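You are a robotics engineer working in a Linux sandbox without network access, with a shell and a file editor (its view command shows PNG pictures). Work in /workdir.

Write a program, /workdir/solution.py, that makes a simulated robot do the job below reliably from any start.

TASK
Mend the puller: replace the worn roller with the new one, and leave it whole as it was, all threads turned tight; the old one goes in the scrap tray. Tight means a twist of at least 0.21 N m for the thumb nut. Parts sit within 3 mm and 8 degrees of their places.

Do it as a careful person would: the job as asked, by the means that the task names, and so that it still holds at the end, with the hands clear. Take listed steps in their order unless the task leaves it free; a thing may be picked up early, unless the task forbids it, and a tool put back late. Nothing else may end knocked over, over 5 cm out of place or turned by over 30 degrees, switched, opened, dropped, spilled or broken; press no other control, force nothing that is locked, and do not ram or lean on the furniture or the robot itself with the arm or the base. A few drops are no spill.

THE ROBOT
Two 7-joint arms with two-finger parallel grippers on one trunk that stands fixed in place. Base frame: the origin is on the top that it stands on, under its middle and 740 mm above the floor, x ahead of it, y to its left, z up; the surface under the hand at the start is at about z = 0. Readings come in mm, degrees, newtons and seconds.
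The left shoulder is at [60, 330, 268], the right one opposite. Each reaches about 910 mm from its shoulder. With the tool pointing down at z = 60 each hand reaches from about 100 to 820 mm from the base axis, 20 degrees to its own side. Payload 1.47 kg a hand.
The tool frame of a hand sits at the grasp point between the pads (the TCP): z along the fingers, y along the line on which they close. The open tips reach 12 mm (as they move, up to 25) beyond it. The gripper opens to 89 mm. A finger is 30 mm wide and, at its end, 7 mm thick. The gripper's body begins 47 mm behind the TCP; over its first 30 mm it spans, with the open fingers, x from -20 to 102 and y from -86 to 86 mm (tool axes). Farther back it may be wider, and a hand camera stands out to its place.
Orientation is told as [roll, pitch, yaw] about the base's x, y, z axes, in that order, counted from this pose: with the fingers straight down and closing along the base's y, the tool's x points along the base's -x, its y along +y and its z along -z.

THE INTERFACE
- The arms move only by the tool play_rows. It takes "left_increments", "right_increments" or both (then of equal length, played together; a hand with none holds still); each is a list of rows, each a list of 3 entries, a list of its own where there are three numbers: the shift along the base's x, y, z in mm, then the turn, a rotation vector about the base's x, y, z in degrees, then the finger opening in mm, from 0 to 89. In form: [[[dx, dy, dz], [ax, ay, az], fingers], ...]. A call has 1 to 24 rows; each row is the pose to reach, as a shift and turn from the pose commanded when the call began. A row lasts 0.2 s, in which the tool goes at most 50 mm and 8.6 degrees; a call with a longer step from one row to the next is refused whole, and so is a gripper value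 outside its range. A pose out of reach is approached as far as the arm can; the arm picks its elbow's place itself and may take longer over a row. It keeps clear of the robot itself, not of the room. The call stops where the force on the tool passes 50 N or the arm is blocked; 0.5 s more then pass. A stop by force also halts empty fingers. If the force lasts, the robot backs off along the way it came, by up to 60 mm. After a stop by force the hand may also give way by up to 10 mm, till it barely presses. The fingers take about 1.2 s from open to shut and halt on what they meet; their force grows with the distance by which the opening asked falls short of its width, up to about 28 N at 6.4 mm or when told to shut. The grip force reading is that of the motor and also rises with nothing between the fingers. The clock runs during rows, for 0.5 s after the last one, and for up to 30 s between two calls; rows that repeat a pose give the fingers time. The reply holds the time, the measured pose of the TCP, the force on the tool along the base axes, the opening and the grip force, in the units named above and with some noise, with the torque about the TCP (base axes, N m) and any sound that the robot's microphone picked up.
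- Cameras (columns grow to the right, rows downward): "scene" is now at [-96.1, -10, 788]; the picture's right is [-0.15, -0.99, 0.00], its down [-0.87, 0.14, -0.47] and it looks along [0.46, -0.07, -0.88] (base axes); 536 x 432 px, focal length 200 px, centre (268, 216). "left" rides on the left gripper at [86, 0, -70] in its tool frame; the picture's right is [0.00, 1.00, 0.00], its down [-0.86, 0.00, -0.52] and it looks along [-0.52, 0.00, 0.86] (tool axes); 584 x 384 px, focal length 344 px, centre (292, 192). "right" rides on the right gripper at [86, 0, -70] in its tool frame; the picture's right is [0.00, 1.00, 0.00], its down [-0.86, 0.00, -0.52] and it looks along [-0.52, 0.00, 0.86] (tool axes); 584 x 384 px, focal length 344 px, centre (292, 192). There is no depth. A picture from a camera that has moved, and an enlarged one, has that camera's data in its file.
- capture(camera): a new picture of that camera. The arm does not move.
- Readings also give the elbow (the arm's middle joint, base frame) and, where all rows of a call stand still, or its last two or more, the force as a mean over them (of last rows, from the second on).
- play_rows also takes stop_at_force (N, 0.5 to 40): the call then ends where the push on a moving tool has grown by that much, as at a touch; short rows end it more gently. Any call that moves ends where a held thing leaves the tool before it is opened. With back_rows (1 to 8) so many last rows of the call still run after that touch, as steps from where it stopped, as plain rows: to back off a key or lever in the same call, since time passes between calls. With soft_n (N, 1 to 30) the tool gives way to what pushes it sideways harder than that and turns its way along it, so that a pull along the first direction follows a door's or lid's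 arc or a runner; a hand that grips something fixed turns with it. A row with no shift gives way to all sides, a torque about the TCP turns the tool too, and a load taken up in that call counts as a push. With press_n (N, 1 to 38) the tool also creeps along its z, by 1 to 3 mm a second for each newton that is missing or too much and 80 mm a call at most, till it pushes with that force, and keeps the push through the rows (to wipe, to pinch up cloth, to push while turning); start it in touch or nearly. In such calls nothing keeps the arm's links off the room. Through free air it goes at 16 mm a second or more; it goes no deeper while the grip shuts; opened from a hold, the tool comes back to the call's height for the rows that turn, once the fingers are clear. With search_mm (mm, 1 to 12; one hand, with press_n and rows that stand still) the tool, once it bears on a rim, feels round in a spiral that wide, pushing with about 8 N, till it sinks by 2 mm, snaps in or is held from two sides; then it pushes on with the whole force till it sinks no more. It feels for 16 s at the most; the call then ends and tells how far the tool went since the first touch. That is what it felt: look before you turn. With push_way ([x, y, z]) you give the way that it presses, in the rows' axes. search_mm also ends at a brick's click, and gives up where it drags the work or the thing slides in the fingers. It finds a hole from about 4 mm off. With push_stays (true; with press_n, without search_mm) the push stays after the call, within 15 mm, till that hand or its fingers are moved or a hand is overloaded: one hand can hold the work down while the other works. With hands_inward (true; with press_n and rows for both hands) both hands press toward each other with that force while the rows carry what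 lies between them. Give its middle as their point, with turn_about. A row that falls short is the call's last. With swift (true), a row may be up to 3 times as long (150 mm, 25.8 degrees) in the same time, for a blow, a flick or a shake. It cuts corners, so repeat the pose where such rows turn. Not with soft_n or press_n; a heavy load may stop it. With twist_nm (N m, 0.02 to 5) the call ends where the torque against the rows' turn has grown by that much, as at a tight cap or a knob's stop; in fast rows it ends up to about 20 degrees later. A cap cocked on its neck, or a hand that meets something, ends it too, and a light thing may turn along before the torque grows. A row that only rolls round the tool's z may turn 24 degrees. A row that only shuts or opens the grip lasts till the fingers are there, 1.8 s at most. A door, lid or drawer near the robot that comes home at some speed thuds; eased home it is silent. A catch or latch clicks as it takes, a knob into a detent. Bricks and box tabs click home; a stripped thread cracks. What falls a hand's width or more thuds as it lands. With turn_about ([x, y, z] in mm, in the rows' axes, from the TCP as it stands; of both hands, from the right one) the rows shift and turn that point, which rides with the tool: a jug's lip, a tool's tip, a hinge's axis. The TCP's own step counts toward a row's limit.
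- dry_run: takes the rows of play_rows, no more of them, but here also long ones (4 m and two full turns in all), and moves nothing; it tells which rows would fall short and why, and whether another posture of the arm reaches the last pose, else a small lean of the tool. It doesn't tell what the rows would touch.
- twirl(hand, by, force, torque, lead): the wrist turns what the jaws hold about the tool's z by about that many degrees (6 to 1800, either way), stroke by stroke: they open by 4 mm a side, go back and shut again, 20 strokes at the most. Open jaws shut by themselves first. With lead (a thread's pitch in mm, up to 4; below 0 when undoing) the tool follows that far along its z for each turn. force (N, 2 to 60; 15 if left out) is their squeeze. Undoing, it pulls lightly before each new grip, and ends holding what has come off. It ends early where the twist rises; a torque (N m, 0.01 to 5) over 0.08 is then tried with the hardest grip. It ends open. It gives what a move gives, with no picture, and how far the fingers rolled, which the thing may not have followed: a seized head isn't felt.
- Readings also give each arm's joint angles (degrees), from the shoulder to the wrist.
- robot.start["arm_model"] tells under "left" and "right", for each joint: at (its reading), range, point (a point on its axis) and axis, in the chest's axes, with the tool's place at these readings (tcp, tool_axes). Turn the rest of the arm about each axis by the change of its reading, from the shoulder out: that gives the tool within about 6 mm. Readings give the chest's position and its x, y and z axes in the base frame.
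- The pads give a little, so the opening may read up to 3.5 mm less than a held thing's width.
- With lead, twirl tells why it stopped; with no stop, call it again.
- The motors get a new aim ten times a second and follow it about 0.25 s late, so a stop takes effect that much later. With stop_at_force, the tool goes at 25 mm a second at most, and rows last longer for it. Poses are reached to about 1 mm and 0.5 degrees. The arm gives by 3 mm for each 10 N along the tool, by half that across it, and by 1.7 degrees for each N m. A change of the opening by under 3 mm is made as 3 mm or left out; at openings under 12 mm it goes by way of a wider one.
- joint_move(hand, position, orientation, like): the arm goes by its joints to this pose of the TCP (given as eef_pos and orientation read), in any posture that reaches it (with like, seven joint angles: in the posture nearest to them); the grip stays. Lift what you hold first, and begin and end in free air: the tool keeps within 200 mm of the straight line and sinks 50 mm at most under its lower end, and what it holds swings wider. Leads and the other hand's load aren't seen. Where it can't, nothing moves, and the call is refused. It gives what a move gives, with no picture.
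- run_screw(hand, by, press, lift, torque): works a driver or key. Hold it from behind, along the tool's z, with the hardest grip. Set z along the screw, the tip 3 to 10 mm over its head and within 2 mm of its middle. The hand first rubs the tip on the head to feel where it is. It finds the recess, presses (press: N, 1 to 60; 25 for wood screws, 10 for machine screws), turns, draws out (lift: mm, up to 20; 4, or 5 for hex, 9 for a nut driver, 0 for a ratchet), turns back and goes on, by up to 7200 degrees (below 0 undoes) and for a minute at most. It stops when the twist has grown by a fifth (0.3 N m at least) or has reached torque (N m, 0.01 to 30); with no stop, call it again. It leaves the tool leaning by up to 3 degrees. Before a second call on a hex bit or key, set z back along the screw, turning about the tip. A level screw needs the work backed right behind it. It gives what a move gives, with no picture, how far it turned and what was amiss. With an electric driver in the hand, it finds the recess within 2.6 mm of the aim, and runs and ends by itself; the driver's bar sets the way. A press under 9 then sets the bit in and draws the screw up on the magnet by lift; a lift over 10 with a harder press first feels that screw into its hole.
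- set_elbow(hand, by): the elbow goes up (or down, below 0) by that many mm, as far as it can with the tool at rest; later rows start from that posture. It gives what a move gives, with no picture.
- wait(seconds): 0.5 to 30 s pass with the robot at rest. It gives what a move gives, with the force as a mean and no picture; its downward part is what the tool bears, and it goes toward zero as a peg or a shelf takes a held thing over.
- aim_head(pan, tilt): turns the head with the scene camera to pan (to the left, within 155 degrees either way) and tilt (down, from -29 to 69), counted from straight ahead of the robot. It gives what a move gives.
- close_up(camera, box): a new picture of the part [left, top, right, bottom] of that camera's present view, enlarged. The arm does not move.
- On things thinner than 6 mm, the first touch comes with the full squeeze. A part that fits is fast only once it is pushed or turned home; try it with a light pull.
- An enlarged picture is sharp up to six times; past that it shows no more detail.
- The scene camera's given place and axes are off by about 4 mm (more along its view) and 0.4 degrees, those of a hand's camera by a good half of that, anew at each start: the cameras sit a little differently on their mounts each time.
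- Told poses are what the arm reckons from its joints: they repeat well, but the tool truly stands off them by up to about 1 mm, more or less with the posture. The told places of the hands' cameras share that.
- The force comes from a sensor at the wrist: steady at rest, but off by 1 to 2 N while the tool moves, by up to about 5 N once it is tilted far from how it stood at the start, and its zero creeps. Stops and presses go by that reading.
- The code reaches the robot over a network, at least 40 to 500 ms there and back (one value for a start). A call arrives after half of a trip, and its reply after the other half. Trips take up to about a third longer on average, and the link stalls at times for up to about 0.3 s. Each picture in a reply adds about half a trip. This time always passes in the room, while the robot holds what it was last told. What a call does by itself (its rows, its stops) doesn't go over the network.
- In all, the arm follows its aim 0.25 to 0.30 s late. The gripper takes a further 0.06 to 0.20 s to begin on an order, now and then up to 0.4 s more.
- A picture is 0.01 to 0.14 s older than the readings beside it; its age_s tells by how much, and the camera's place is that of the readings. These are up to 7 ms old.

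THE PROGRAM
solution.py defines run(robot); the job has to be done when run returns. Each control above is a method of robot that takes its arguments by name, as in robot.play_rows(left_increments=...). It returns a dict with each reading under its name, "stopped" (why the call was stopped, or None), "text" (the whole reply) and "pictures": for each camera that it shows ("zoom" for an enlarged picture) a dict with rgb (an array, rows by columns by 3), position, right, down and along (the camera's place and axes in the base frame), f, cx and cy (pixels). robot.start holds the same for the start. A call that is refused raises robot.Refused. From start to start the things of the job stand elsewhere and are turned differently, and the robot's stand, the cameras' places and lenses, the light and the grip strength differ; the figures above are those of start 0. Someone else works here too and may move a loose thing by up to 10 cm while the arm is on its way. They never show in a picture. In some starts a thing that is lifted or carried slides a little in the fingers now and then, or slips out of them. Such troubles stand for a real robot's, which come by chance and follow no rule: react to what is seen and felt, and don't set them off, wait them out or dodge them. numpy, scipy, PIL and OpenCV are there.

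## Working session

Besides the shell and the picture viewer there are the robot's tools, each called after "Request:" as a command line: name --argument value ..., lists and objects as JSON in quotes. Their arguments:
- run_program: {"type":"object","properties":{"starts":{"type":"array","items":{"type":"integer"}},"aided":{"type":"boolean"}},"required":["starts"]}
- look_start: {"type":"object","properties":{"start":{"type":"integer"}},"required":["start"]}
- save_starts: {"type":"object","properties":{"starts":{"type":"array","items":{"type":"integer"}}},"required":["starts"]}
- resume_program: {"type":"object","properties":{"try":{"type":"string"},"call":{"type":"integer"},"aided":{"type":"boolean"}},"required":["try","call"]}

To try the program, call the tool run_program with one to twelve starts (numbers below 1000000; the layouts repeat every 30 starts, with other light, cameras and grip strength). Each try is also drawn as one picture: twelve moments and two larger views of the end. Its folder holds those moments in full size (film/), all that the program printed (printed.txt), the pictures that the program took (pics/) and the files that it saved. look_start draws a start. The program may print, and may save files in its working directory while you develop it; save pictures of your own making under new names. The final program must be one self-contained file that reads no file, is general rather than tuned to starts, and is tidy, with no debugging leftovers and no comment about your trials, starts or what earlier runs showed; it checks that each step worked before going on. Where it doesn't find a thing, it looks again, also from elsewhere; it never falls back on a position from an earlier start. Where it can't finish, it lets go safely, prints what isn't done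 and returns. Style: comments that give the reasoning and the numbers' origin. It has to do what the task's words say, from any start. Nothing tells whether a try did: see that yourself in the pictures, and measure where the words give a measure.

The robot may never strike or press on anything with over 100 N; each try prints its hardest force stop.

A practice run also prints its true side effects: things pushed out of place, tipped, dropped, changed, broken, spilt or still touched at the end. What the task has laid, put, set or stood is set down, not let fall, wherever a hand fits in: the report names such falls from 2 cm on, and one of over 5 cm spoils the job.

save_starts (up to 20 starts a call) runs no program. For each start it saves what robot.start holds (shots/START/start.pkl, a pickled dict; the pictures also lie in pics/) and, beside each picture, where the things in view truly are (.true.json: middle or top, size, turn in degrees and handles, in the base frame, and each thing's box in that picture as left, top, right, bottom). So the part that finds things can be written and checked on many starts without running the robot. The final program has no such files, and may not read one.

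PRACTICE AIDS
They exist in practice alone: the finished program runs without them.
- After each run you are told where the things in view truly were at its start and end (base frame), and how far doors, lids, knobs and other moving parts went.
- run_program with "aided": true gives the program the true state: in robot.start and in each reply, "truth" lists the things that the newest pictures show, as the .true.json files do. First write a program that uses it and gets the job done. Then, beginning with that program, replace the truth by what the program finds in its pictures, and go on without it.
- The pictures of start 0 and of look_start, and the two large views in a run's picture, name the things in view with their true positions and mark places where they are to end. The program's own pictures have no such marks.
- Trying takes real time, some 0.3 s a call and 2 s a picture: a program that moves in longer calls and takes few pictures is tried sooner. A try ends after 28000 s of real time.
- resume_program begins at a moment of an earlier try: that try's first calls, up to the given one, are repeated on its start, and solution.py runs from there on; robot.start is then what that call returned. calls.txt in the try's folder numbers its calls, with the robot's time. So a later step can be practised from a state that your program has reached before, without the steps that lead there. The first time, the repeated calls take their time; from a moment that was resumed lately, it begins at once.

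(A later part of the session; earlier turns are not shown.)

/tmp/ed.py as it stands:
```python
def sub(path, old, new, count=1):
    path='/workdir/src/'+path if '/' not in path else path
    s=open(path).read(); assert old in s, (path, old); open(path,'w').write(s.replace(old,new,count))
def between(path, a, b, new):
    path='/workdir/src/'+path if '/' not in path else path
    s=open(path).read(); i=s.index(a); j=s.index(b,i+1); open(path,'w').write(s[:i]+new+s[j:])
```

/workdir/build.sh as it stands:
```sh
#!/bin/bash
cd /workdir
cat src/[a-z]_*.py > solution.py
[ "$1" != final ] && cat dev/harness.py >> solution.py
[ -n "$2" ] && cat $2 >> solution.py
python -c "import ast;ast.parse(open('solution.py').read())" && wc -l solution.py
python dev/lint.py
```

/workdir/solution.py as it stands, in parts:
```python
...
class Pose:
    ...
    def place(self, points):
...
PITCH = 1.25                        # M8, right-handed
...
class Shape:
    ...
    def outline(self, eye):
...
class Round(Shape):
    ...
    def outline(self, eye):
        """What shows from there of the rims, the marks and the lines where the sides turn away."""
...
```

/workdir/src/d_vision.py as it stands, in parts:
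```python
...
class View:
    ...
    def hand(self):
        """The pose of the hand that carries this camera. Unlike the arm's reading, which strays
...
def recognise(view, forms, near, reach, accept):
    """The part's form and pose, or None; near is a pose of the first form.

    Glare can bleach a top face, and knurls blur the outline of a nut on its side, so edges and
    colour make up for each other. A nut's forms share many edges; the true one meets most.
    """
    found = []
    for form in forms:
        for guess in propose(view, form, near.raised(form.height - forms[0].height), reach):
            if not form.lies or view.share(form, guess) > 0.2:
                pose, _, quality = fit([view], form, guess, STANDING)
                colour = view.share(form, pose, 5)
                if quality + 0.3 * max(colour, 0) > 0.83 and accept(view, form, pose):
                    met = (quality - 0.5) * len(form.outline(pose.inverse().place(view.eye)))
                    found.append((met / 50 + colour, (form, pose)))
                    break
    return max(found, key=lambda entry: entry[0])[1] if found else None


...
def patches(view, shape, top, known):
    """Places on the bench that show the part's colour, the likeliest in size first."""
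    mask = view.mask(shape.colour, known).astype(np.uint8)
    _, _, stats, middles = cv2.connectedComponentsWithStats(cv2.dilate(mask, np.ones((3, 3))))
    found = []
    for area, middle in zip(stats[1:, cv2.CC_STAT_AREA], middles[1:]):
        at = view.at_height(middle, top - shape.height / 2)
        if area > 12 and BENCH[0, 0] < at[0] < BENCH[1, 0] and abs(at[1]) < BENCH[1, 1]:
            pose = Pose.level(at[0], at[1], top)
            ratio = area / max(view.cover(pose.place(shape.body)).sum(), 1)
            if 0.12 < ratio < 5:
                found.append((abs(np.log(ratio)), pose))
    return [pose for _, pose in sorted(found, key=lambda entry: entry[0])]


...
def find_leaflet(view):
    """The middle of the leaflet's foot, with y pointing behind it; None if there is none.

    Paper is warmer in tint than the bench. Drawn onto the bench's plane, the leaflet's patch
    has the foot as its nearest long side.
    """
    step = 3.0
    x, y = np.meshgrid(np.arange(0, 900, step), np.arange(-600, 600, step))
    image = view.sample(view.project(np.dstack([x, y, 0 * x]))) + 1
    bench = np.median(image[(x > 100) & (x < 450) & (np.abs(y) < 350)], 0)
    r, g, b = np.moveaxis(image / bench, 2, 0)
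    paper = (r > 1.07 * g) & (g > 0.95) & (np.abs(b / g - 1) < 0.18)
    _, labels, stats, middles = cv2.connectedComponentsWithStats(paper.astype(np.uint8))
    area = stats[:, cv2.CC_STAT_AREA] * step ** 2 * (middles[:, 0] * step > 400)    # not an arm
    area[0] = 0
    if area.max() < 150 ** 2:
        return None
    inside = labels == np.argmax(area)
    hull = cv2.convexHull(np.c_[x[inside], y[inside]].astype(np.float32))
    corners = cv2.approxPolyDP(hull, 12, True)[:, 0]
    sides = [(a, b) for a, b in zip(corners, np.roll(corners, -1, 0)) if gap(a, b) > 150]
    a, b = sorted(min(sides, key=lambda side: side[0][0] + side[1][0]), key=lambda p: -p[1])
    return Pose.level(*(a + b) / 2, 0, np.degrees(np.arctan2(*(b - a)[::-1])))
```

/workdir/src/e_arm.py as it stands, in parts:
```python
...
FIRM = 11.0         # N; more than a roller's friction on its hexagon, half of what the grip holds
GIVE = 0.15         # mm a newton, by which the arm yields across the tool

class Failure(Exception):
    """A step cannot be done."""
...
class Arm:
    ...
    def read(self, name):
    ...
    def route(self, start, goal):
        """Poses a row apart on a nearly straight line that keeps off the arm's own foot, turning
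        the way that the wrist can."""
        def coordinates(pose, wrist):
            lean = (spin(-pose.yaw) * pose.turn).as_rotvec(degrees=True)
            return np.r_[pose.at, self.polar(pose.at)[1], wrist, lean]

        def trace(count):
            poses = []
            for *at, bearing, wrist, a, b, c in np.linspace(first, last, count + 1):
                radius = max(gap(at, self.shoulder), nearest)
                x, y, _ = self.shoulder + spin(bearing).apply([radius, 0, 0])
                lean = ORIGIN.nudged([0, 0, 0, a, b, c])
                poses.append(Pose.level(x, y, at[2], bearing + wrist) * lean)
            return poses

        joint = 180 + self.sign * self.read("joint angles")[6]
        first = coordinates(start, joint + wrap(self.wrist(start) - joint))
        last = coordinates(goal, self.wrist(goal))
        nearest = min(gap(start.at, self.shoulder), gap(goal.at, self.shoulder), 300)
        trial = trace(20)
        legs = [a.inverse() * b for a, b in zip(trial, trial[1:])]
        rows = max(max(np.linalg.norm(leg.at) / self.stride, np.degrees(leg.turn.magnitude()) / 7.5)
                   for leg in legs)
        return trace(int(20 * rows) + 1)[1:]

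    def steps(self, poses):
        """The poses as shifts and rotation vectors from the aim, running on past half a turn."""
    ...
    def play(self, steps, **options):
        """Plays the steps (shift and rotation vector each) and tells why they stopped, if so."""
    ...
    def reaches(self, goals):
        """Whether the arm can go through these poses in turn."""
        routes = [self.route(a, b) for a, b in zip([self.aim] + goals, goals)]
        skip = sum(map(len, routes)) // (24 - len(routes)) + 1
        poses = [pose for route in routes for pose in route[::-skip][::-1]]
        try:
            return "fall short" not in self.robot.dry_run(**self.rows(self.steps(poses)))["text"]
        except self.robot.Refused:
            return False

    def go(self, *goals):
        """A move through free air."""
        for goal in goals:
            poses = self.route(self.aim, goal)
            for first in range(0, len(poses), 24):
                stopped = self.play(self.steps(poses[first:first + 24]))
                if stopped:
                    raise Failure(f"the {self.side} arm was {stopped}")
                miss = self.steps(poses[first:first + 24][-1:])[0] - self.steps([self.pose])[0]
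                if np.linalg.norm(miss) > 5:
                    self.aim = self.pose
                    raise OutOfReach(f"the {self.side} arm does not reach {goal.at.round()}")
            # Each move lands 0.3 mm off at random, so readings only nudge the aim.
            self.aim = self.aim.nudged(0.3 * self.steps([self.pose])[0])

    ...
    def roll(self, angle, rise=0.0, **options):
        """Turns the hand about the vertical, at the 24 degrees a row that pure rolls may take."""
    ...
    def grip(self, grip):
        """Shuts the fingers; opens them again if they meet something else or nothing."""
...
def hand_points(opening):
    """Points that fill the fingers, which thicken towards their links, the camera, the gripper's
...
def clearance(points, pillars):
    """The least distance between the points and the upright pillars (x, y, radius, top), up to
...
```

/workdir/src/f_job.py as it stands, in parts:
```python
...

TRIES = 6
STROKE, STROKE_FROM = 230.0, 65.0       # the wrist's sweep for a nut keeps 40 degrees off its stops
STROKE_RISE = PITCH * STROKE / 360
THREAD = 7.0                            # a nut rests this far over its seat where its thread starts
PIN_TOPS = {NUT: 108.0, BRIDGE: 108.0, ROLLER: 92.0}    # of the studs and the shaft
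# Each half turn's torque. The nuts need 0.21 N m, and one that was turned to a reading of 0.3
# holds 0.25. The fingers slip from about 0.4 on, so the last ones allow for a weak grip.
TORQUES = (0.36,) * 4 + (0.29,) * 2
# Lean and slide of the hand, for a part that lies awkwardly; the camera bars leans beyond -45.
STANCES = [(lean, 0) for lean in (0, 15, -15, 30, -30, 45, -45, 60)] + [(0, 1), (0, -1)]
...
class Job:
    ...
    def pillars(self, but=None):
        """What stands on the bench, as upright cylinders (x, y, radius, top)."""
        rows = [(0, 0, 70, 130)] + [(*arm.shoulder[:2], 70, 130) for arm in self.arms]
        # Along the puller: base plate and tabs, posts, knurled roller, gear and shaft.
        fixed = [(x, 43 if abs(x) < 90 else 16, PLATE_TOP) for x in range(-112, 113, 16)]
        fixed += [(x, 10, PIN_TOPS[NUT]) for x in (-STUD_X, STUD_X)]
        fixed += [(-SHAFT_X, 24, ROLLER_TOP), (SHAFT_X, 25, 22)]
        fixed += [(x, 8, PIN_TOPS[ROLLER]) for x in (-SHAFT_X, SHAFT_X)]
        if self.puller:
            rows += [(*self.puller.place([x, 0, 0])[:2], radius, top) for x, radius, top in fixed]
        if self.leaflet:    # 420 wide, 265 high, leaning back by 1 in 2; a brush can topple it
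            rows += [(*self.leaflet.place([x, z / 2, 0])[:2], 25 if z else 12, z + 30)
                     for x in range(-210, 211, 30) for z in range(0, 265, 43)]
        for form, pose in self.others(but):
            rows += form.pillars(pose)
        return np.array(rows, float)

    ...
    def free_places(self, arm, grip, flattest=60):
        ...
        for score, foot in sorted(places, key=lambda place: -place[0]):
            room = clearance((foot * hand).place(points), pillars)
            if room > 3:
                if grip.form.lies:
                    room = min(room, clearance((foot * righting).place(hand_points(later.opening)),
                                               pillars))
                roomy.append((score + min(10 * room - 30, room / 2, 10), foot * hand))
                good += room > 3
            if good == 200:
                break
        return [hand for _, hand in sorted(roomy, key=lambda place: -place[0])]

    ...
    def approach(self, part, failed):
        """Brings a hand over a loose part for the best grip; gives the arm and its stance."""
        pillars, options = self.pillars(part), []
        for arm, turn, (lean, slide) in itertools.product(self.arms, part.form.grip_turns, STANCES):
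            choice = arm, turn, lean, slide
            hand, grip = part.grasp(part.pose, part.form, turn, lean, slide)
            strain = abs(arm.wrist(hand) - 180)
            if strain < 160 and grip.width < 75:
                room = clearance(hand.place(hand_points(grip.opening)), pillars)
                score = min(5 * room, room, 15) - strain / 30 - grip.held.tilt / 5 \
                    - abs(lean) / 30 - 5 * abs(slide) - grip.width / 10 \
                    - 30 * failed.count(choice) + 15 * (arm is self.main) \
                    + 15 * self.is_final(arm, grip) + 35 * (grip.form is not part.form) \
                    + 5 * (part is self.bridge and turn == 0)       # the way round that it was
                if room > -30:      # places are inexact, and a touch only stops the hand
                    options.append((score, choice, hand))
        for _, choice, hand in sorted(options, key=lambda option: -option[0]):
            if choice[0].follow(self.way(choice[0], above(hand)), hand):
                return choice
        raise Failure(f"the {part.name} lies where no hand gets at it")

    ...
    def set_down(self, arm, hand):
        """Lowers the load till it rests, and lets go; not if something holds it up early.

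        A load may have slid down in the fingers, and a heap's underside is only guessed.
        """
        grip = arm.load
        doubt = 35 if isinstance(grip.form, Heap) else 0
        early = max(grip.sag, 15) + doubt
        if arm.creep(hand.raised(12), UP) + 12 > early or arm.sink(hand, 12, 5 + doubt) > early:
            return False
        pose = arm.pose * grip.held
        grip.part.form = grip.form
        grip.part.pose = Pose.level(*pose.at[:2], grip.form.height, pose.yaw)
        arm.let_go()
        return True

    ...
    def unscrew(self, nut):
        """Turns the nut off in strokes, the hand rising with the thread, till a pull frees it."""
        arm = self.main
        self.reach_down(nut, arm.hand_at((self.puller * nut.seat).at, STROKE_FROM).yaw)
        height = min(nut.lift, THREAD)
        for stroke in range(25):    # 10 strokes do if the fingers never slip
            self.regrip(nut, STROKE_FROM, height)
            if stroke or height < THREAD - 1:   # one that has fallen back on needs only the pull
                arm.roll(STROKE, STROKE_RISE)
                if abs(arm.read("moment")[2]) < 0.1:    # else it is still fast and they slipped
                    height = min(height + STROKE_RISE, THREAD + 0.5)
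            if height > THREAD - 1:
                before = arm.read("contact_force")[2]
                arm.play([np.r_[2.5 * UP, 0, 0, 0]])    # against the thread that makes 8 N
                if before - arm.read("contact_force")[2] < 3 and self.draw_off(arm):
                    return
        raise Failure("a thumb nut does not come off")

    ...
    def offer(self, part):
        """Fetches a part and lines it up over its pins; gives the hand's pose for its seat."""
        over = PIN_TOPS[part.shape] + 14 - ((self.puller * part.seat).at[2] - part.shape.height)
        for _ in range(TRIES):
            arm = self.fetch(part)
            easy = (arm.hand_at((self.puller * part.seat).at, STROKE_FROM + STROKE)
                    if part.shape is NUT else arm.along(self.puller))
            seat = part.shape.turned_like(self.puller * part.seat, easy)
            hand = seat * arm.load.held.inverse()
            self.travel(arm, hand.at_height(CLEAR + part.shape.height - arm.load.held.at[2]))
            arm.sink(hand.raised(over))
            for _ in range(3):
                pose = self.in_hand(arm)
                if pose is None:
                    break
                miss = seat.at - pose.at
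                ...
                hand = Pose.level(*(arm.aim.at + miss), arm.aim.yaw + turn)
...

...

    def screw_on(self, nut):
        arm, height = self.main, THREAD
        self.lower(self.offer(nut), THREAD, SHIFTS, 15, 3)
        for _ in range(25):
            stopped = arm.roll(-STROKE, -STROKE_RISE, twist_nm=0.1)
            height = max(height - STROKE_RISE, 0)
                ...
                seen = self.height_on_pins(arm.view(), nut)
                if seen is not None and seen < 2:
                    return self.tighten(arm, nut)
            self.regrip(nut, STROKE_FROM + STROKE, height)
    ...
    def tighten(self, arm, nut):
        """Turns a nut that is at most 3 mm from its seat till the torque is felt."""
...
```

```bash
cd /workdir && cat > /tmp/e4.py <<'E'
exec(open('/tmp/ed.py').read())
sub('f_job.py', '''                if seen is not None and seen < 2:
                    return self.tighten(arm, nut)''', '''                if seen is not None and seen < 3:       # else it has only caught on the way
                    return self.tighten(arm, nut)''')
between('f_job.py', "# Each half turn's torque.", '# Lean and slide', '''# The torque for each of the last half turns. A nut needs 0.21 N m and keeps about 0.05 less than
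# the wrist reads. The fingers slip from about 0.4 on, so the lower figure allows for a weak grip.
TORQUES = (0.36,) * 4 + (0.29,) * 2
''')
sub('f_job.py', '''TRIES = 6
''', '''TRIES = 6                               # ample, as mishaps come singly; it only bounds the loops
''')
sub('f_job.py', '''    def screw_on(self, nut):
        arm, height = self.main, THREAD
''', '''    def screw_on(self, nut):
        """Runs the nut down in strokes; it turns freely with 0.05 N m, so 0.1 tells its seat."""
        arm, height = self.main, THREAD
''')
sub('f_job.py', '''        for _ in range(25):
            stopped = arm.roll(-STROKE''', '''        for _ in range(STROKES):
            stopped = arm.roll(-STROKE''')
sub('f_job.py', '''        for stroke in range(25):    # 10 strokes do if the fingers never slip
''', '''        for stroke in range(STROKES):
''')
sub('f_job.py', '''STROKE_RISE = PITCH * STROKE / 360
''', '''STROKE_RISE = PITCH * STROKE / 360
STROKES = 25                            # 10 do for a nut if the fingers never slip
''')
sub('f_job.py', '''                room = clearance(hand.place(hand_points(grip.opening)), pillars)
                score = min(5 * room, room, 15)''', '''                room = clearance(hand.place(hand_points(grip.opening)), pillars)
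                # In mm of room. What counts most is to right a fallen part and not to repeat a
                # failure, then to save a second grip; the small terms only break ties.
                score = min(5 * room, room, 15)''')
sub('f_job.py', '''            if strain < 160 and grip.width < 75:
''', '''            if strain < 160 and grip.width < 75:        # within the wrist's and the jaws' range
''')
sub('f_job.py', '''        rows = [(0, 0, 70, 130)] + [(*arm.shoulder[:2], 70, 130) for arm in self.arms]
''', '''        feet = [(0, 0)] + [arm.shoulder[:2] for arm in self.arms]       # the robot's own
        rows = [(x, y, 70, 130) for x, y in feet]
''')
sub('f_job.py', '''            if good == 200:
''', '''            if good == 200:     # the rest are worse, and the clock runs while this computes
''')
sub('f_job.py', '''        doubt = 35 if isinstance(grip.form, Heap) else 0
        early = max(grip.sag, 15) + doubt
''', '''        doubt = 35 if isinstance(grip.form, Heap) else 0
        early = max(grip.sag, 15) + doubt       # a tilted nut or bridge hangs up to 15 mm lower
''')
sub('f_job.py', '''        """Fetches a part and lines it up over its pins; gives the hand's pose for its seat."""
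''', '''        """Fetches a part and lines it up 14 mm over its pins, by the hand camera's sight of it;
        gives the hand's pose for its seat."""
''')
sub('d_vision.py', '''    a, b = sorted(min(sides, key''', '''    if not sides:
        return None
    a, b = sorted(min(sides, key''')
sub('d_vision.py', '''            if 0.12 < ratio < 5:
''', '''            if 0.12 < ratio < 5:        # wide, as it may be half hidden or touch its like
''')
sub('d_vision.py', '''                if quality + 0.3 * max(colour, 0) > 0.83 and''', '''                # Its full colour lets a part pass with just over half of its outline.
                if quality + 0.3 * max(colour, 0) > 0.83 and''')
sub('e_arm.py', '''        poses = [pose for route in routes''', '''        poses = [pose for route in routes''')
sub('e_arm.py', '''        skip = sum(map(len, routes)) // (24 - len(routes)) + 1
''', '''        skip = sum(map(len, routes)) // (ROWS - len(routes)) + 1
''')
sub('e_arm.py', '''            for first in range(0, len(poses), 24):
                stopped = self.play(self.steps(poses[first:first + 24]))
                if stopped:
                    raise Failure(f"the {self.side} arm was {stopped}")
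                miss = self.steps(poses[first:first + 24][-1:])[0] - self.steps([self.pose])[0]
                if np.linalg.norm(miss) > 5:
''', '''            for leg in (poses[first:first + ROWS] for first in range(0, len(poses), ROWS)):
                stopped = self.play(self.steps(leg))
                if stopped:
                    raise Failure(f"the {self.side} arm was {stopped}")
                miss = self.steps(leg[-1:])[0] - self.steps([self.pose])[0]
                if np.linalg.norm(miss) > 5:        # poses in reach are met to about 1 mm
''')
sub('e_arm.py', '''GIVE = 0.15 ''', '''ROWS = 24           # the most in one call
GIVE = 0.15 ''')
sub('e_arm.py', '''        trial = trace(20)
''', '''        trial = trace(20)       # to count the rows, each under the 8.6 degrees allowed
''')
E
python /tmp/e4.py && ./build.sh final && awk 'length>100{print FILENAME": "FNR}' solution.py; grep -n -i -E "trial|start [0-9]|run [0-9]|earlier|debug|truth|open\(|print\(" solution.py; grep -h "230.0\] 0 " runs/043*/log.txt | grep -v stopped | sed 's/.* M \([-0-9.]*\) .*/\1/' | tr -d '-' | sort -n | uniq -c | tr '\n' ';'
```

```text
1649 solution.py
657:        trial = trace(20)       # to count the rows, each under the 8.6 degrees allowed
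658:        legs = [a.inverse() * b for a, b in zip(trial, trial[1:])]
1005:                    and all(gap(near.at, earlier.at) > 20 for earlier in places[:k])][:6]
1642:        print("The puller is mended.")
1644:        print(f"Stopped, as {trouble}. Not done: " + "; ".join(step[0] for step in steps))
1649:            print(f"The hands are not clear: {trouble}")
     42 0.0;     78 0.01;    129 0.02;    140 0.03;     50 0.04;     13 0.05;      4 0.06;
```

```bash
cd /workdir && cat > /tmp/e5.py <<'E'
exec(open('/tmp/ed.py').read())
sub('f_job.py', 'it turns freely with 0.05 N m, so 0.1 tells its seat.', 'the thread takes under 0.07 N m, so 0.1 tells its seat.')
sub('e_arm.py', '''        trial = trace(20)       # to count''', '''        sketch = trace(20)      # to count''')
sub('e_arm.py', 'zip(trial, trial[1:])', 'zip(sketch, sketch[1:])')
E
python /tmp/e5.py && ./build.sh final && awk 'length>100{print FILENAME": "FNR}' solution.py; diff -r old/src_043 src | grep '^[<>]' | cut -c1-110; python -m pyflakes solution.py 2>&1 | head; python -c "
import importlib.util
s=importlib.util.spec_from_file_location('s','solution.py');m=importlib.util.module_from_spec(s);s.loader.exec_module(m);print(m.run)"; cp -r src old/src_044; cp solution.py old/final_044.py
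```

```text
1649 solution.py
>                 # Its full colour lets a part pass with just over half of its outline.
<             if 0.12 < ratio < 5:
>             if 0.12 < ratio < 5:        # wide, as it may be half hidden or touch its like
>     if not sides:
>         return None
> ROWS = 24           # the most in one call
<         trial = trace(20)
<         legs = [a.inverse() * b for a, b in zip(trial, trial[1:])]
>         sketch = trace(20)      # to count the rows, each under the 8.6 degrees allowed
>         legs = [a.inverse() * b for a, b in zip(sketch, sketch[1:])]
<         skip = sum(map(len, routes)) // (24 - len(routes)) + 1
>         skip = sum(map(len, routes)) // (ROWS - len(routes)) + 1
<             for first in range(0, len(poses), 24):
<                 stopped = self.play(self.steps(poses[first:first + 24]))
>             for leg in (poses[first:first + ROWS] for first in range(0, len(poses), ROWS)):
>                 stopped = self.play(self.steps(leg))
<                 miss = self.steps(poses[first:first + 24][-1:])[0] - self.steps([self.pose])[0]
<                 if np.linalg.norm(miss) > 5:
>                 miss = self.steps(leg[-1:])[0] - self.steps([self.pose])[0]
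>                 if np.linalg.norm(miss) > 5:        # poses in reach are met to about 1 mm
< TRIES = 6
> TRIES = 6                               # ample, as mishaps come singly; it only bounds the loops
> STROKES = 25                            # 10 do for a nut if the fingers never slip
< # Each half turn's torque. The nuts need 0.21 N m, and one that was turned to a reading of 0.3
< # holds 0.25. The fingers slip from about 0.4 on, so the last ones allow for a weak grip.
> # The torque for each of the last half turns. A nut needs 0.21 N m and keeps about 0.05 less than
> # the wrist reads. The fingers slip from about 0.4 on, so the lower figure allows for a weak grip.
<         rows = [(0, 0, 70, 130)] + [(*arm.shoulder[:2], 70, 130) for arm in self.arms]
>         feet = [(0, 0)] + [arm.shoulder[:2] for arm in self.arms]       # the robot's own
>         rows = [(x, y, 70, 130) for x, y in feet]
<             if good == 200:
>             if good == 200:     # the rest are worse, and the clock runs while this computes
<             if strain < 160 and grip.width < 75:
>             if strain < 160 and grip.width < 75:        # within the wrist's and the jaws' range
>                 # In mm of room. What counts most is to right a fallen part and not to repeat a
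>                 # failure, then to save a second grip; the small terms only break ties.
<         early = max(grip.sag, 15) + doubt
>         early = max(grip.sag, 15) + doubt       # a tilted nut or bridge hangs up to 15 mm lower
<         for stroke in range(25):    # 10 strokes do if the fingers never slip
>         for stroke in range(STROKES):
<         """Fetches a part and lines it up over its pins; gives the hand's pose for its seat."""
>         """Fetches a part and lines it up 14 mm over its pins, by the hand camera's sight of it;
>         gives the hand's pose for its seat."""
>         """Runs the nut down in strokes; the thread takes under 0.07 N m, so 0.1 tells its seat."""
<         for _ in range(25):
>         for _ in range(STROKES):
<                 if seen is not None and seen < 2:
>                 if seen is not None and seen < 3:       # else it has only caught on the way
python3.13: No module named pyflakes
<function run at 0x7f4b90f560c0>
```

```bash
cd /workdir && sed -i 's/# ample, as mishaps come singly; it only bounds the loops/# at anything that can go wrong by chance/' src/f_job.py && ./build.sh final && grep -n "^TRIES" solution.py && cp src/* old/src_044/ 2>/dev/null; cp solution.py old/final_044.py; md5sum solution.py; tail -20 solution.py
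```

```text
1649 solution.py
871:TRIES = 6                               # at anything that can go wrong by chance
600e1a6dd3e2aa558bdb7d8c243f4b7f  solution.py
                ("fit the bridge", self.fit_bridge, self.bridge),
                ("screw the first nut tight", self.screw_on, first),
                ("screw the second nut tight", self.screw_on, second)]


def run(robot):
    job = Job(robot)
    steps = job.steps()
    try:
        while steps:
            job.attempt(*steps[0][1:])
            steps.pop(0)
        print("The puller is mended.")
    except (Failure, robot.Refused) as trouble:
        print(f"Stopped, as {trouble}. Not done: " + "; ".join(step[0] for step in steps))
    for wind_up in [job.empty_hands] + [arm.park for arm in job.arms]:
        try:
            wind_up()
        except (Failure, Dropped, robot.Refused) as trouble:
            print(f"The hands are not clear: {trouble}")
```

Request:
run_program --starts '[83,84,85,86,87,88,89,90,91,92,93,94]'

```text
start 83: the program ran to its end; ended at 899 s after 392 calls; force stops 0; side effects: none; picture: runs/044_start83/film.png
truly, at the start (base frame, mm): knurled roller middle [330.0, 37.0, 52.0], turned -90.0 degrees; new roller middle [325.0, 265.0, 30.0], turned -120.0 degrees; bearing bridge middle [330.0, 60.0, 89.0], turned -90.0 degrees; thumb nut middle [330.0, 132.0, 102.0], turned -90.0 degrees; thumb nut middle [330.0, -12.0, 102.0], turned -90.0 degrees; worn roller middle [330.0, 83.0, 52.0], turned -90.0 degrees; scrap tray top [360.0, -210.0, 4.0], turned -94.0 degrees; scrap tray middle [360.0, -210.0, 20.0], turned -94.0 degrees; film puller leaflet middle [633.0, -10.0, 133.0], turned -93.0 degrees
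truly, at the end (base frame, mm): knurled roller middle [330.0, 37.0, 52.0], turned -90.0 degrees; new roller middle [330.0, 83.0, 52.0], turned -90.0 degrees; bearing bridge middle [331.0, 61.0, 89.0], turned -90.0 degrees; thumb nut middle [330.0, 132.0, 102.0], turned 10.0 degrees; thumb nut middle [330.0, -12.0, 102.0], turned -10.0 degrees; worn roller middle [362.0, -208.0, 34.0], turned -93.0 degrees; scrap tray top [360.0, -210.0, 4.0], turned -94.0 degrees
The puller is mended.

start 84: the program ran to its end; ended at 851 s after 429 calls; force stops 0; side effects: none; picture: runs/044_start84/film.png
truly, at the start (base frame, mm): knurled roller middle [280.0, -63.0, 52.0], turned -90.0 degrees; new roller middle [234.0, 140.0, 30.0], turned 26.0 degrees; bearing bridge middle [280.0, -40.0, 89.0], turned -90.0 degrees; thumb nut middle [280.0, 32.0, 102.0], turned -90.0 degrees; thumb nut middle [280.0, -112.0, 102.0], turned -90.0 degrees; worn roller middle [280.0, -17.0, 52.0], turned -90.0 degrees; scrap tray top [310.0, -310.0, 4.0], turned -94.0 degrees; film puller leaflet middle [541.0, 11.0, 133.0], turned -86.0 degrees; scrap tray middle [310.0, -310.0, 20.0], turned -94.0 degrees
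truly, at the end (base frame, mm): knurled roller middle [280.0, -63.0, 52.0], turned -90.0 degrees; new roller middle [280.0, -17.0, 52.0], turned 30.0 degrees; bearing bridge middle [280.0, -39.0, 89.0], turned -90.0 degrees; thumb nut middle [280.0, 32.0, 102.0], turned 31.0 degrees; thumb nut middle [280.0, -112.0, 102.0], turned -16.0 degrees; worn roller middle [311.0, -306.0, 34.0], turned -94.0 degrees; scrap tray top [310.0, -310.0, 4.0], turned -94.0 degrees
The puller is mended.

start 85: the program ran to its end; ended at 743 s after 371 calls; force stops 0; side effects: none; picture: runs/044_start85/film.png
truly, at the start (base frame, mm): knurled roller middle [330.0, -13.0, 52.0], turned -90.0 degrees; new roller middle [213.0, 221.0, 30.0], turned 155.0 degrees; bearing bridge middle [330.0, 10.0, 89.0], turned -90.0 degrees; thumb nut middle [330.0, 82.0, 102.0], turned -90.0 degrees; thumb nut middle [330.0, -62.0, 102.0], turned -90.0 degrees; worn roller middle [330.0, 33.0, 52.0], turned -90.0 degrees; scrap tray top [360.0, -260.0, 4.0], turned -94.0 degrees; film puller leaflet middle [493.0, 113.0, 133.0], turned -85.0 degrees; scrap tray middle [360.0, -260.0, 20.0], turned -94.0 degrees
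truly, at the end (base frame, mm): knurled roller middle [330.0, -13.0, 52.0], turned -90.0 degrees; new roller middle [330.0, 33.0, 52.0], turned 149.0 degrees; bearing bridge middle [330.0, 11.0, 89.0], turned -90.0 degrees; thumb nut middle [330.0, 82.0, 102.0], turned 7.0 degrees; thumb nut middle [330.0, -62.0, 102.0], turned -19.0 degrees; worn roller middle [358.0, -258.0, 34.0], turned -94.0 degrees; scrap tray top [360.0, -260.0, 4.0], turned -94.0 degrees
The puller is mended.

start 86: the program ran to its end; ended at 785 s after 403 calls; force stops 0; side effects: none; picture: runs/044_start86/film.png
truly, at the start (base frame, mm): knurled roller middle [330.0, 37.0, 52.0], turned -90.0 degrees; new roller middle [237.0, 207.0, 30.0], turned -43.0 degrees; bearing bridge middle [330.0, 60.0, 89.0], turned -90.0 degrees; thumb nut middle [330.0, 132.0, 102.0], turned -90.0 degrees; thumb nut middle [330.0, -12.0, 102.0], turned -90.0 degrees; worn roller middle [330.0, 83.0, 52.0], turned -90.0 degrees; scrap tray top [360.0, -210.0, 4.0], turned -94.0 degrees; film puller leaflet middle [629.0, -65.0, 133.0], turned -88.0 degrees; scrap tray middle [360.0, -210.0, 20.0], turned -94.0 degrees
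truly, at the end (base frame, mm): knurled roller middle [330.0, 37.0, 52.0], turned -90.0 degrees; new roller middle [330.0, 83.0, 52.0], turned -28.0 degrees; bearing bridge middle [331.0, 61.0, 89.0], turned -90.0 degrees; thumb nut middle [330.0, 132.0, 102.0], turned 12.0 degrees; thumb nut middle [330.0, -12.0, 102.0], turned -7.0 degrees; worn roller middle [360.0, -210.0, 34.0], turned -94.0 degrees; scrap tray top [360.0, -210.0, 4.0], turned -94.0 degrees
The puller is mended.

start 87: the program ran to its end; ended at 823 s after 372 calls; force stops 0; side effects: none; picture: runs/044_start87/film.png
truly, at the start (base frame, mm): knurled roller middle [330.0, -13.0, 52.0], turned -90.0 degrees; new roller middle [230.0, 68.0, 30.0], turned -116.0 degrees; bearing bridge middle [330.0, 10.0, 89.0], turned -90.0 degrees; thumb nut middle [330.0, 82.0, 102.0], turned -90.0 degrees; thumb nut middle [330.0, -62.0, 102.0], turned -90.0 degrees; worn roller middle [330.0, 33.0, 52.0], turned -90.0 degrees; scrap tray top [360.0, -260.0, 4.0], turned -94.0 degrees; film puller leaflet middle [539.0, 77.0, 133.0], turned -74.0 degrees; scrap tray middle [360.0, -260.0, 20.0], turned -94.0 degrees
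truly, at the end (base frame, mm): knurled roller middle [330.0, -13.0, 52.0], turned -90.0 degrees; new roller middle [330.0, 33.0, 52.0], turned -92.0 degrees; bearing bridge middle [330.0, 11.0, 89.0], turned -90.0 degrees; thumb nut middle [330.0, 82.0, 102.0], turned 4.0 degrees; thumb nut middle [330.0, -62.0, 102.0], turned 31.0 degrees; worn roller middle [357.0, -257.0, 34.0], turned -94.0 degrees; scrap tray top [360.0, -260.0, 4.0], turned -94.0 degrees
The puller is mended.

start 88: the program ran to its end; ended at 739 s after 376 calls; force stops 0; side effects: none; picture: runs/044_start88/film.png
truly, at the start (base frame, mm): knurled roller middle [280.0, -13.0, 52.0], turned -90.0 degrees; new roller middle [345.0, 281.0, 30.0], turned -57.0 degrees; bearing bridge middle [280.0, 10.0, 89.0], turned -90.0 degrees; thumb nut middle [280.0, 82.0, 102.0], turned -90.0 degrees; thumb nut middle [280.0, -62.0, 102.0], turned -90.0 degrees; worn roller middle [280.0, 33.0, 52.0], turned -90.0 degrees; scrap tray top [310.0, -260.0, 4.0], turned -94.0 degrees; film puller leaflet middle [551.0, -45.0, 133.0], turned -73.0 degrees; scrap tray middle [310.0, -260.0, 20.0], turned -94.0 degrees
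truly, at the end (base frame, mm): knurled roller middle [280.0, -13.0, 52.0], turned -90.0 degrees; new roller middle [280.0, 32.0, 52.0], turned -30.0 degrees; bearing bridge middle [279.0, 11.0, 89.0], turned -90.0 degrees; thumb nut middle [280.0, 82.0, 102.0], turned 7.0 degrees; thumb nut middle [280.0, -62.0, 102.0], turned -5.0 degrees; worn roller middle [309.0, -258.0, 34.0], turned -94.0 degrees; scrap tray top [310.0, -260.0, 4.0], turned -94.0 degrees; hinge rod middle [199.0, 1039.0, 19.0], turned -90.0 degrees; hinge rod middle [233.0, 1039.0, 19.0], turned -90.0 degrees; rod rest middle [250.0, 1045.0, 10.0], turned -90.0 degrees
The puller is mended.

start 89: the program ran to its end; ended at 733 s after 372 calls; force stops 0; side effects: none; picture: runs/044_start89/film.png
truly, at the start (base frame, mm): knurled roller middle [230.0, -13.0, 52.0], turned -90.0 degrees; new roller middle [122.0, 80.0, 30.0], turned 156.0 degrees; bearing bridge middle [230.0, 10.0, 89.0], turned -90.0 degrees; thumb nut middle [230.0, 82.0, 102.0], turned -90.0 degrees; thumb nut middle [230.0, -62.0, 102.0], turned -90.0 degrees; worn roller middle [230.0, 33.0, 52.0], turned -90.0 degrees; scrap tray top [260.0, -260.0, 4.0], turned -94.0 degrees; film puller leaflet middle [509.0, 6.0, 133.0], turned -105.0 degrees; scrap tray middle [260.0, -260.0, 20.0], turned -94.0 degrees
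truly, at the end (base frame, mm): knurled roller middle [230.0, -13.0, 52.0], turned -90.0 degrees; new roller middle [230.0, 33.0, 52.0], turned -151.0 degrees; bearing bridge middle [230.0, 10.0, 89.0], turned -90.0 degrees; thumb nut middle [230.0, 82.0, 102.0], turned -7.0 degrees; thumb nut middle [230.0, -62.0, 102.0], turned 126.0 degrees; worn roller middle [259.0, -259.0, 34.0], turned -94.0 degrees; scrap tray top [260.0, -260.0, 4.0], turned -94.0 degrees; hinge rod middle [217.0, 1039.0, 19.0], turned -90.0 degrees; hinge rod middle [183.0, 1039.0, 19.0], turned -90.0 degrees; hinge rod middle [251.0, 1039.0, 19.0], turned -90.0 degrees; hinge rod middle [149.0, 1039.0, 19.0], turned -90.0 degrees; rod rest middle [200.0, 1045.0, 10.0], turned -90.0 degrees
The puller is mended.

start 90: the program ran to its end; ended at 802 s after 377 calls; force stops 0; side effects: none; picture: runs/044_start90/film.png
truly, at the start (base frame, mm): knurled roller middle [330.0, -13.0, 52.0], turned -90.0 degrees; new roller middle [221.0, -89.0, 30.0], turned -5.0 degrees; bearing bridge middle [330.0, 10.0, 89.0], turned -90.0 degrees; thumb nut middle [330.0, 82.0, 102.0], turned -90.0 degrees; thumb nut middle [330.0, -62.0, 102.0], turned -90.0 degrees; worn roller middle [330.0, 33.0, 52.0], turned -90.0 degrees; scrap tray top [360.0, -260.0, 4.0], turned -94.0 degrees; scrap tray middle [360.0, -260.0, 20.0], turned -94.0 degrees; film puller leaflet middle [624.0, 37.0, 133.0], turned -96.0 degrees
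truly, at the end (base frame, mm): knurled roller middle [330.0, -13.0, 52.0], turned -90.0 degrees; new roller middle [330.0, 33.0, 52.0], turned 30.0 degrees; bearing bridge middle [331.0, 10.0, 89.0], turned -90.0 degrees; thumb nut middle [330.0, 82.0, 102.0], turned 9.0 degrees; thumb nut middle [330.0, -62.0, 102.0], turned -18.0 degrees; worn roller middle [357.0, -260.0, 34.0], turned -97.0 degrees; scrap tray top [360.0, -260.0, 4.0], turned -94.0 degrees
The puller is mended.

start 91: the program ran to its end; ended at 790 s after 374 calls; force stops 0; side effects: none; picture: runs/044_start91/film.png
truly, at the start (base frame, mm): knurled roller middle [330.0, -13.0, 52.0], turned -90.0 degrees; new roller middle [417.0, 193.0, 30.0], turned -138.0 degrees; bearing bridge middle [330.0, 10.0, 89.0], turned -90.0 degrees; thumb nut middle [330.0, 82.0, 102.0], turned -90.0 degrees; thumb nut middle [330.0, -62.0, 102.0], turned -90.0 degrees; worn roller middle [330.0, 33.0, 52.0], turned -90.0 degrees; scrap tray top [360.0, -260.0, 4.0], turned -94.0 degrees; film puller leaflet middle [617.0, -67.0, 133.0], turned -99.0 degrees; scrap tray middle [360.0, -260.0, 20.0], turned -94.0 degrees
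truly, at the end (base frame, mm): knurled roller middle [330.0, -13.0, 52.0], turned -90.0 degrees; new roller middle [330.0, 33.0, 52.0], turned -89.0 degrees; bearing bridge middle [331.0, 10.0, 89.0], turned -90.0 degrees; thumb nut middle [330.0, 82.0, 102.0], turned 5.0 degrees; thumb nut middle [330.0, -62.0, 102.0], turned -12.0 degrees; worn roller middle [358.0, -261.0, 34.0], turned -94.0 degrees; scrap tray top [360.0, -260.0, 4.0], turned -94.0 degrees; hinge rod middle [249.0, 1039.0, 19.0], turned -90.0 degrees
The puller is mended.

start 92: the program ran to its end; ended at 752 s after 372 calls; force stops 0; side effects: none; picture: runs/044_start92/film.png
truly, at the start (base frame, mm): knurled roller middle [330.0, 87.0, 52.0], turned -90.0 degrees; new roller middle [129.0, 198.0, 30.0], turned 114.0 degrees; bearing bridge middle [330.0, 110.0, 89.0], turned -90.0 degrees; thumb nut middle [330.0, 182.0, 102.0], turned -90.0 degrees; thumb nut middle [330.0, 38.0, 102.0], turned -90.0 degrees; worn roller middle [330.0, 133.0, 52.0], turned -90.0 degrees; scrap tray top [360.0, -160.0, 4.0], turned -94.0 degrees; film puller leaflet middle [574.0, -11.0, 133.0], turned -87.0 degrees; scrap tray middle [360.0, -160.0, 20.0], turned -94.0 degrees
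truly, at the end (base frame, mm): knurled roller middle [330.0, 87.0, 52.0], turned -90.0 degrees; new roller middle [330.0, 132.0, 52.0], turned -88.0 degrees; bearing bridge middle [330.0, 111.0, 89.0], turned -90.0 degrees; thumb nut middle [330.0, 182.0, 102.0], turned 14.0 degrees; thumb nut middle [330.0, 38.0, 102.0], turned -10.0 degrees; worn roller middle [359.0, -161.0, 34.0], turned -94.0 degrees; scrap tray top [360.0, -160.0, 4.0], turned -94.0 degrees
The puller is mended.

start 93: the program ran to its end; ended at 734 s after 367 calls; force stops 0; side effects: none; picture: runs/044_start93/film.png
truly, at the start (base frame, mm): knurled roller middle [180.0, 87.0, 52.0], turned -90.0 degrees; new roller middle [75.0, 83.0, 30.0], turned -113.0 degrees; bearing bridge middle [180.0, 110.0, 89.0], turned -90.0 degrees; thumb nut middle [180.0, 182.0, 102.0], turned -90.0 degrees; thumb nut middle [180.0, 38.0, 102.0], turned -90.0 degrees; worn roller middle [180.0, 133.0, 52.0], turned -90.0 degrees; scrap tray top [210.0, -160.0, 4.0], turned -94.0 degrees; film puller leaflet middle [482.0, -9.0, 133.0], turned -84.0 degrees
truly, at the end (base frame, mm): knurled roller middle [180.0, 87.0, 52.0], turned -90.0 degrees; new roller middle [180.0, 132.0, 52.0], turned -90.0 degrees; bearing bridge middle [180.0, 111.0, 89.0], turned -90.0 degrees; thumb nut middle [180.0, 182.0, 102.0], turned 25.0 degrees; thumb nut middle [180.0, 38.0, 102.0], turned -25.0 degrees; worn roller middle [209.0, -161.0, 34.0], turned -94.0 degrees; scrap tray top [210.0, -160.0, 4.0], turned -94.0 degrees
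The puller is mended.

start 94: the program ran to its end; ended at 741 s after 365 calls; force stops 0; side effects: none; picture: runs/044_start94/film.png
truly, at the start (base frame, mm): knurled roller middle [230.0, 87.0, 52.0], turned -90.0 degrees; new roller middle [238.0, 278.0, 30.0], turned 167.0 degrees; bearing bridge middle [230.0, 110.0, 89.0], turned -90.0 degrees; thumb nut middle [230.0, 182.0, 102.0], turned -90.0 degrees; thumb nut middle [230.0, 38.0, 102.0], turned -90.0 degrees; worn roller middle [230.0, 133.0, 52.0], turned -90.0 degrees; scrap tray top [260.0, -160.0, 4.0], turned -94.0 degrees; scrap tray middle [260.0, -160.0, 20.0], turned -94.0 degrees; film puller leaflet middle [546.0, 138.0, 133.0], turned -86.0 degrees
truly, at the end (base frame, mm): knurled roller middle [230.0, 87.0, 52.0], turned -90.0 degrees; new roller middle [230.0, 133.0, 52.0], turned 149.0 degrees; bearing bridge middle [230.0, 111.0, 89.0], turned -90.0 degrees; thumb nut middle [230.0, 182.0, 102.0], turned 20.0 degrees; thumb nut middle [230.0, 38.0, 102.0], turned 1.0 degrees; worn roller middle [261.0, -161.0, 34.0], turned -94.0 degrees; scrap tray top [260.0, -160.0, 4.0], turned -94.0 degrees
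The puller is mended.
```

```bash
cd /workdir && for s in 83 84 85 86 87 88 89 90 91 92 93 94; do echo -n "$s: "; awk '{c[$4]++; if($4=="aim_head"||$4=="twirl"||$4=="set_elbow") l=l" "substr($4,1,3)$1} END{print "captures",c["capture"],"close_ups",c["close_up"],"|",l}' runs/044_start$s/calls.txt; done; ls runs/044_start84/pics | grep png | tr '\n' ' '; echo; ls runs/044_start86/pics | grep png | tr '\n' ' '; echo; ls runs/044_start83/pics | grep png | tr '\n' ' '; echo;  ls runs/044_start85/pics | grep png | tr '\n' ' '; cat /tmp/s.py
```

```text
83: captures 29 close_ups 11 |  aim10 aim13 aim17 aim21 twi319 twi384
84: captures 33 close_ups 15 |  aim9 aim12 aim16 aim20 set172 aim264 set272 set281 twi356 twi421
85: captures 25 close_ups 11 |  aim11 aim14 aim18 aim22 twi297 twi363
86: captures 31 close_ups 13 |  aim10 aim13 aim17 aim21 twi322 twi395
87: captures 27 close_ups 12 |  aim9 aim12 aim16 aim20 twi296 twi364
88: captures 27 close_ups 12 |  aim9 aim12 aim16 aim20 twi302 twi368
89: captures 26 close_ups 12 |  aim11 aim14 aim18 aim22 twi293 twi364
90: captures 26 close_ups 11 |  aim9 aim12 aim16 aim20 twi304 twi369
91: captures 26 close_ups 12 |  aim10 aim13 aim17 aim21 twi301 twi366
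92: captures 26 close_ups 12 |  aim10 aim13 aim17 aim21 twi299 twi364
93: captures 25 close_ups 11 |  aim9 aim12 aim16 aim20 twi295 twi359
94: captures 25 close_ups 11 |  aim8 aim11 aim15 aim19 twi292 twi357
000_left.png 000_right.png 000_scene.png 013_scene.png 014_zoom.png 016_scene.png 017_zoom.png 018_zoom.png 020_scene.png 021_zoom.png 022_zoom.png 024_scene.png 025_zoom.png 026_zoom.png 032_right.png 036_right.png 039_right.png 207_right.png 218_right.png 221_right.png 222_zoom.png 229_right.png 238_right.png 239_zoom.png 249_right.png 252_right.png 260_right.png 269_right.png 275_right.png 278_right.png 286_right.png 296_right.png 299_right.png 306_scene.png 307_zoom.png 314_left.png 315_zoom.png 318_left.png 319_zoom.png 323_left.png 324_zoom.png 334_right.png 342_right.png 350_right.png 351_zoom.png 397_right.png 407_right.png 414_right.png 422_right.png 423_zoom.png 465_right.png 
000_left.png 000_right.png 000_scene.png 014_scene.png 015_zoom.png 017_scene.png 018_zoom.png 019_zoom.png 021_scene.png 022_zoom.png 023_zoom.png 025_scene.png 026_zoom.png 027_zoom.png 033_right.png 037_right.png 040_right.png 202_right.png 213_right.png 216_right.png 217_zoom.png 224_right.png 234_right.png 235_zoom.png 244_right.png 248_right.png 255_right.png 264_right.png 270_right.png 273_right.png 281_right.png 288_right.png 289_zoom.png 292_right.png 293_zoom.png 298_right.png 304_right.png 310_right.png 316_right.png 361_right.png 371_right.png 378_right.png 386_right.png 387_zoom.png 389_right.png 390_zoom.png 438_right.png 
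000_left.png 000_right.png 000_scene.png 015_scene.png 016_zoom.png 018_scene.png 019_zoom.png 020_zoom.png 022_scene.png 023_zoom.png 024_zoom.png 026_scene.png 027_zoom.png 028_zoom.png 035_right.png 039_right.png 042_right.png 206_right.png 215_right.png 218_right.png 219_zoom.png 226_right.png 236_right.png 237_zoom.png 247_right.png 250_right.png 257_right.png 266_right.png 272_right.png 276_right.png 283_right.png 292_right.png 293_zoom.png 298_right.png 304_right.png 311_right.png 317_right.png 362_right.png 372_right.png 379_right.png 387_right.png 388_zoom.png 432_right.png 
000_left.png 000_right.png 000_scene.png 016_scene.png 017_zoom.png 019_scene.png 020_zoom.png 021_zoom.png 023_scene.png 024_zoom.png 025_zoom.png 027_scene.png 028_zoom.png 029_zoom.png 035_right.png 039_right.png 042_right.png 205_right.png 214_right.png 217_right.png 218_zoom.png 225_right.png 235_right.png 236_zoom.png 245_right.png 249_right.png 256_right.png 265_right.png 271_right.png 274_right.png 282_right.png 291_right.png 292_zoom.png 337_right.png 347_right.png 354_right.png 362_right.png 363_zoom.png 407_right.png import sys; exec(open('/workdir/dev/v.py').read())
run=sys.argv[1]; calls=[int(a) for a in sys.argv[3:]]
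ims=[]
for n,f,last,ls in shots(run):
    if n in calls:
        im=cv2.imread(f); im=cv2.resize(im,(584,384)); cv2.putText(im,str(n),(3,16),0,0.6,(0,0,255),2); ims.append(im)
c=int(sys.argv[2])
while len(ims)%c: ims.append(0*ims[0])
cv2.imwrite('/tmp/m.png',np.vstack([np.hstack(ims[i:i+c]) for i in range(0,len(ims),c)]))
```

View /workdir/runs/044_start84/film.png

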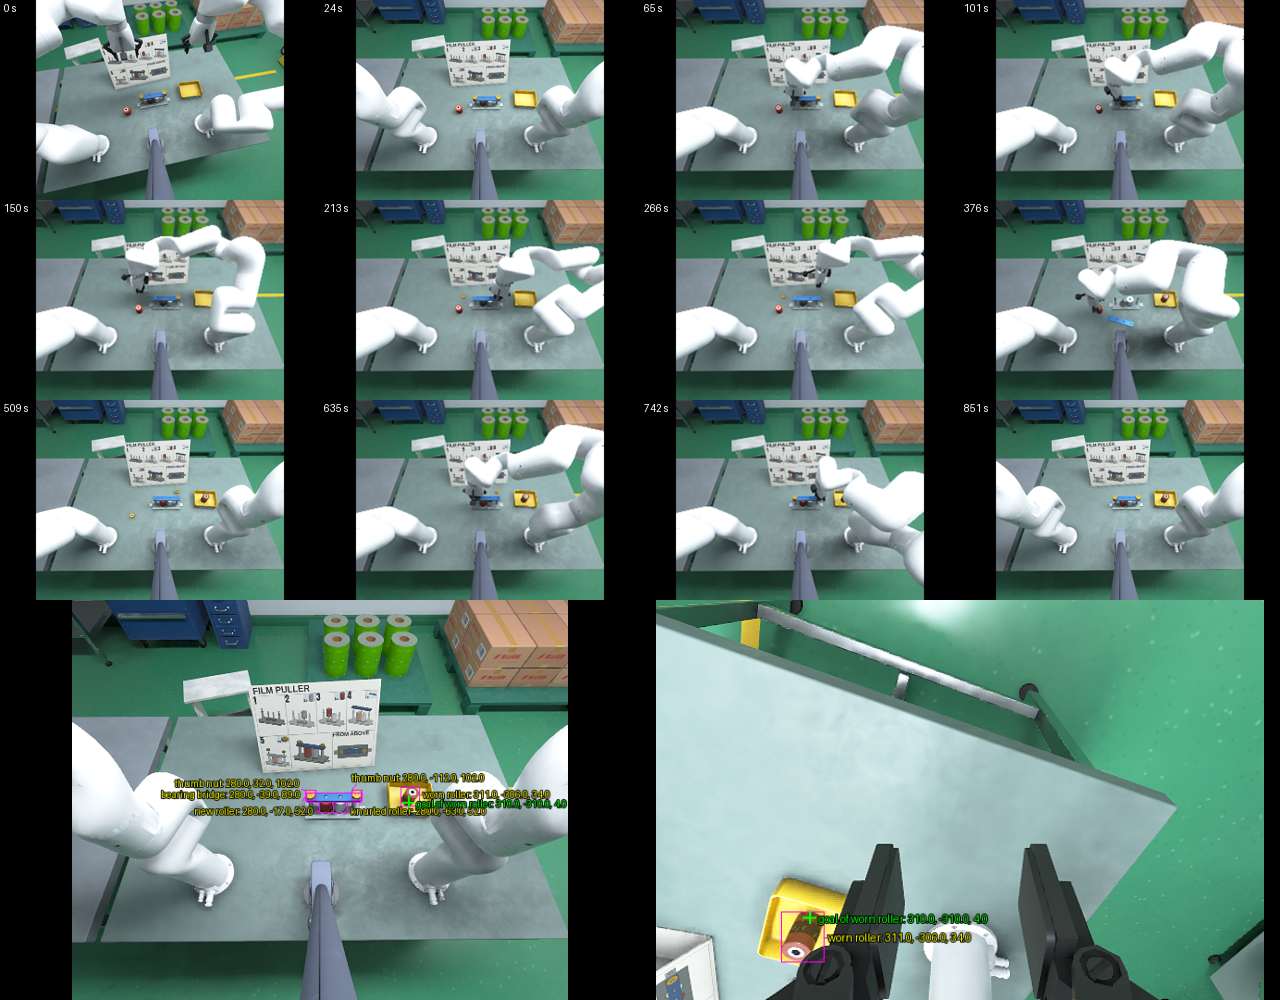

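```bash
cd /workdir && cat > /tmp/mm.py <<'E'
import cv2,numpy as np,glob
L=[(84,n) for n in ('286','296','299','315')]+[(83,n) for n in ('293','298','304','311')]+[(86,n) for n in ('293','298','304','310')]
ims=[]
for s,n in L:
    im=cv2.resize(cv2.imread(glob.glob(f'/workdir/runs/044_start{s}/pics/{n}_*.png')[0]),(438,288)); cv2.putText(im,f'{s}:{n}',(3,18),0,0.7,(0,0,255),2); ims.append(im)
cv2.imwrite('/tmp/m.png',np.vstack([np.hstack(ims[i:i+4]) for i in range(0,12,4)]))
E
python /tmp/mm.py; sed -n '248,266p' runs/044_start84/calls.txt | tr '\n' ';'
```

```text
248 476.4 s play_rows;249 480.6 s play_rows;250 482.0 s play_rows;251 484.1 s play_rows;252 486.4 s play_rows;253 488.3 s play_rows;254 489.1 s play_rows;255 491.4 s play_rows;256 491.4 s capture;257 494.3 s play_rows;258 494.3 s capture;259 496.2 s play_rows;260 496.2 s dry_run;261 501.7 s play_rows;262 504.3 s play_rows;263 507.5 s joint_move;264 508.6 s aim_head;265 508.6 s capture;266 508.8 s close_up;
```

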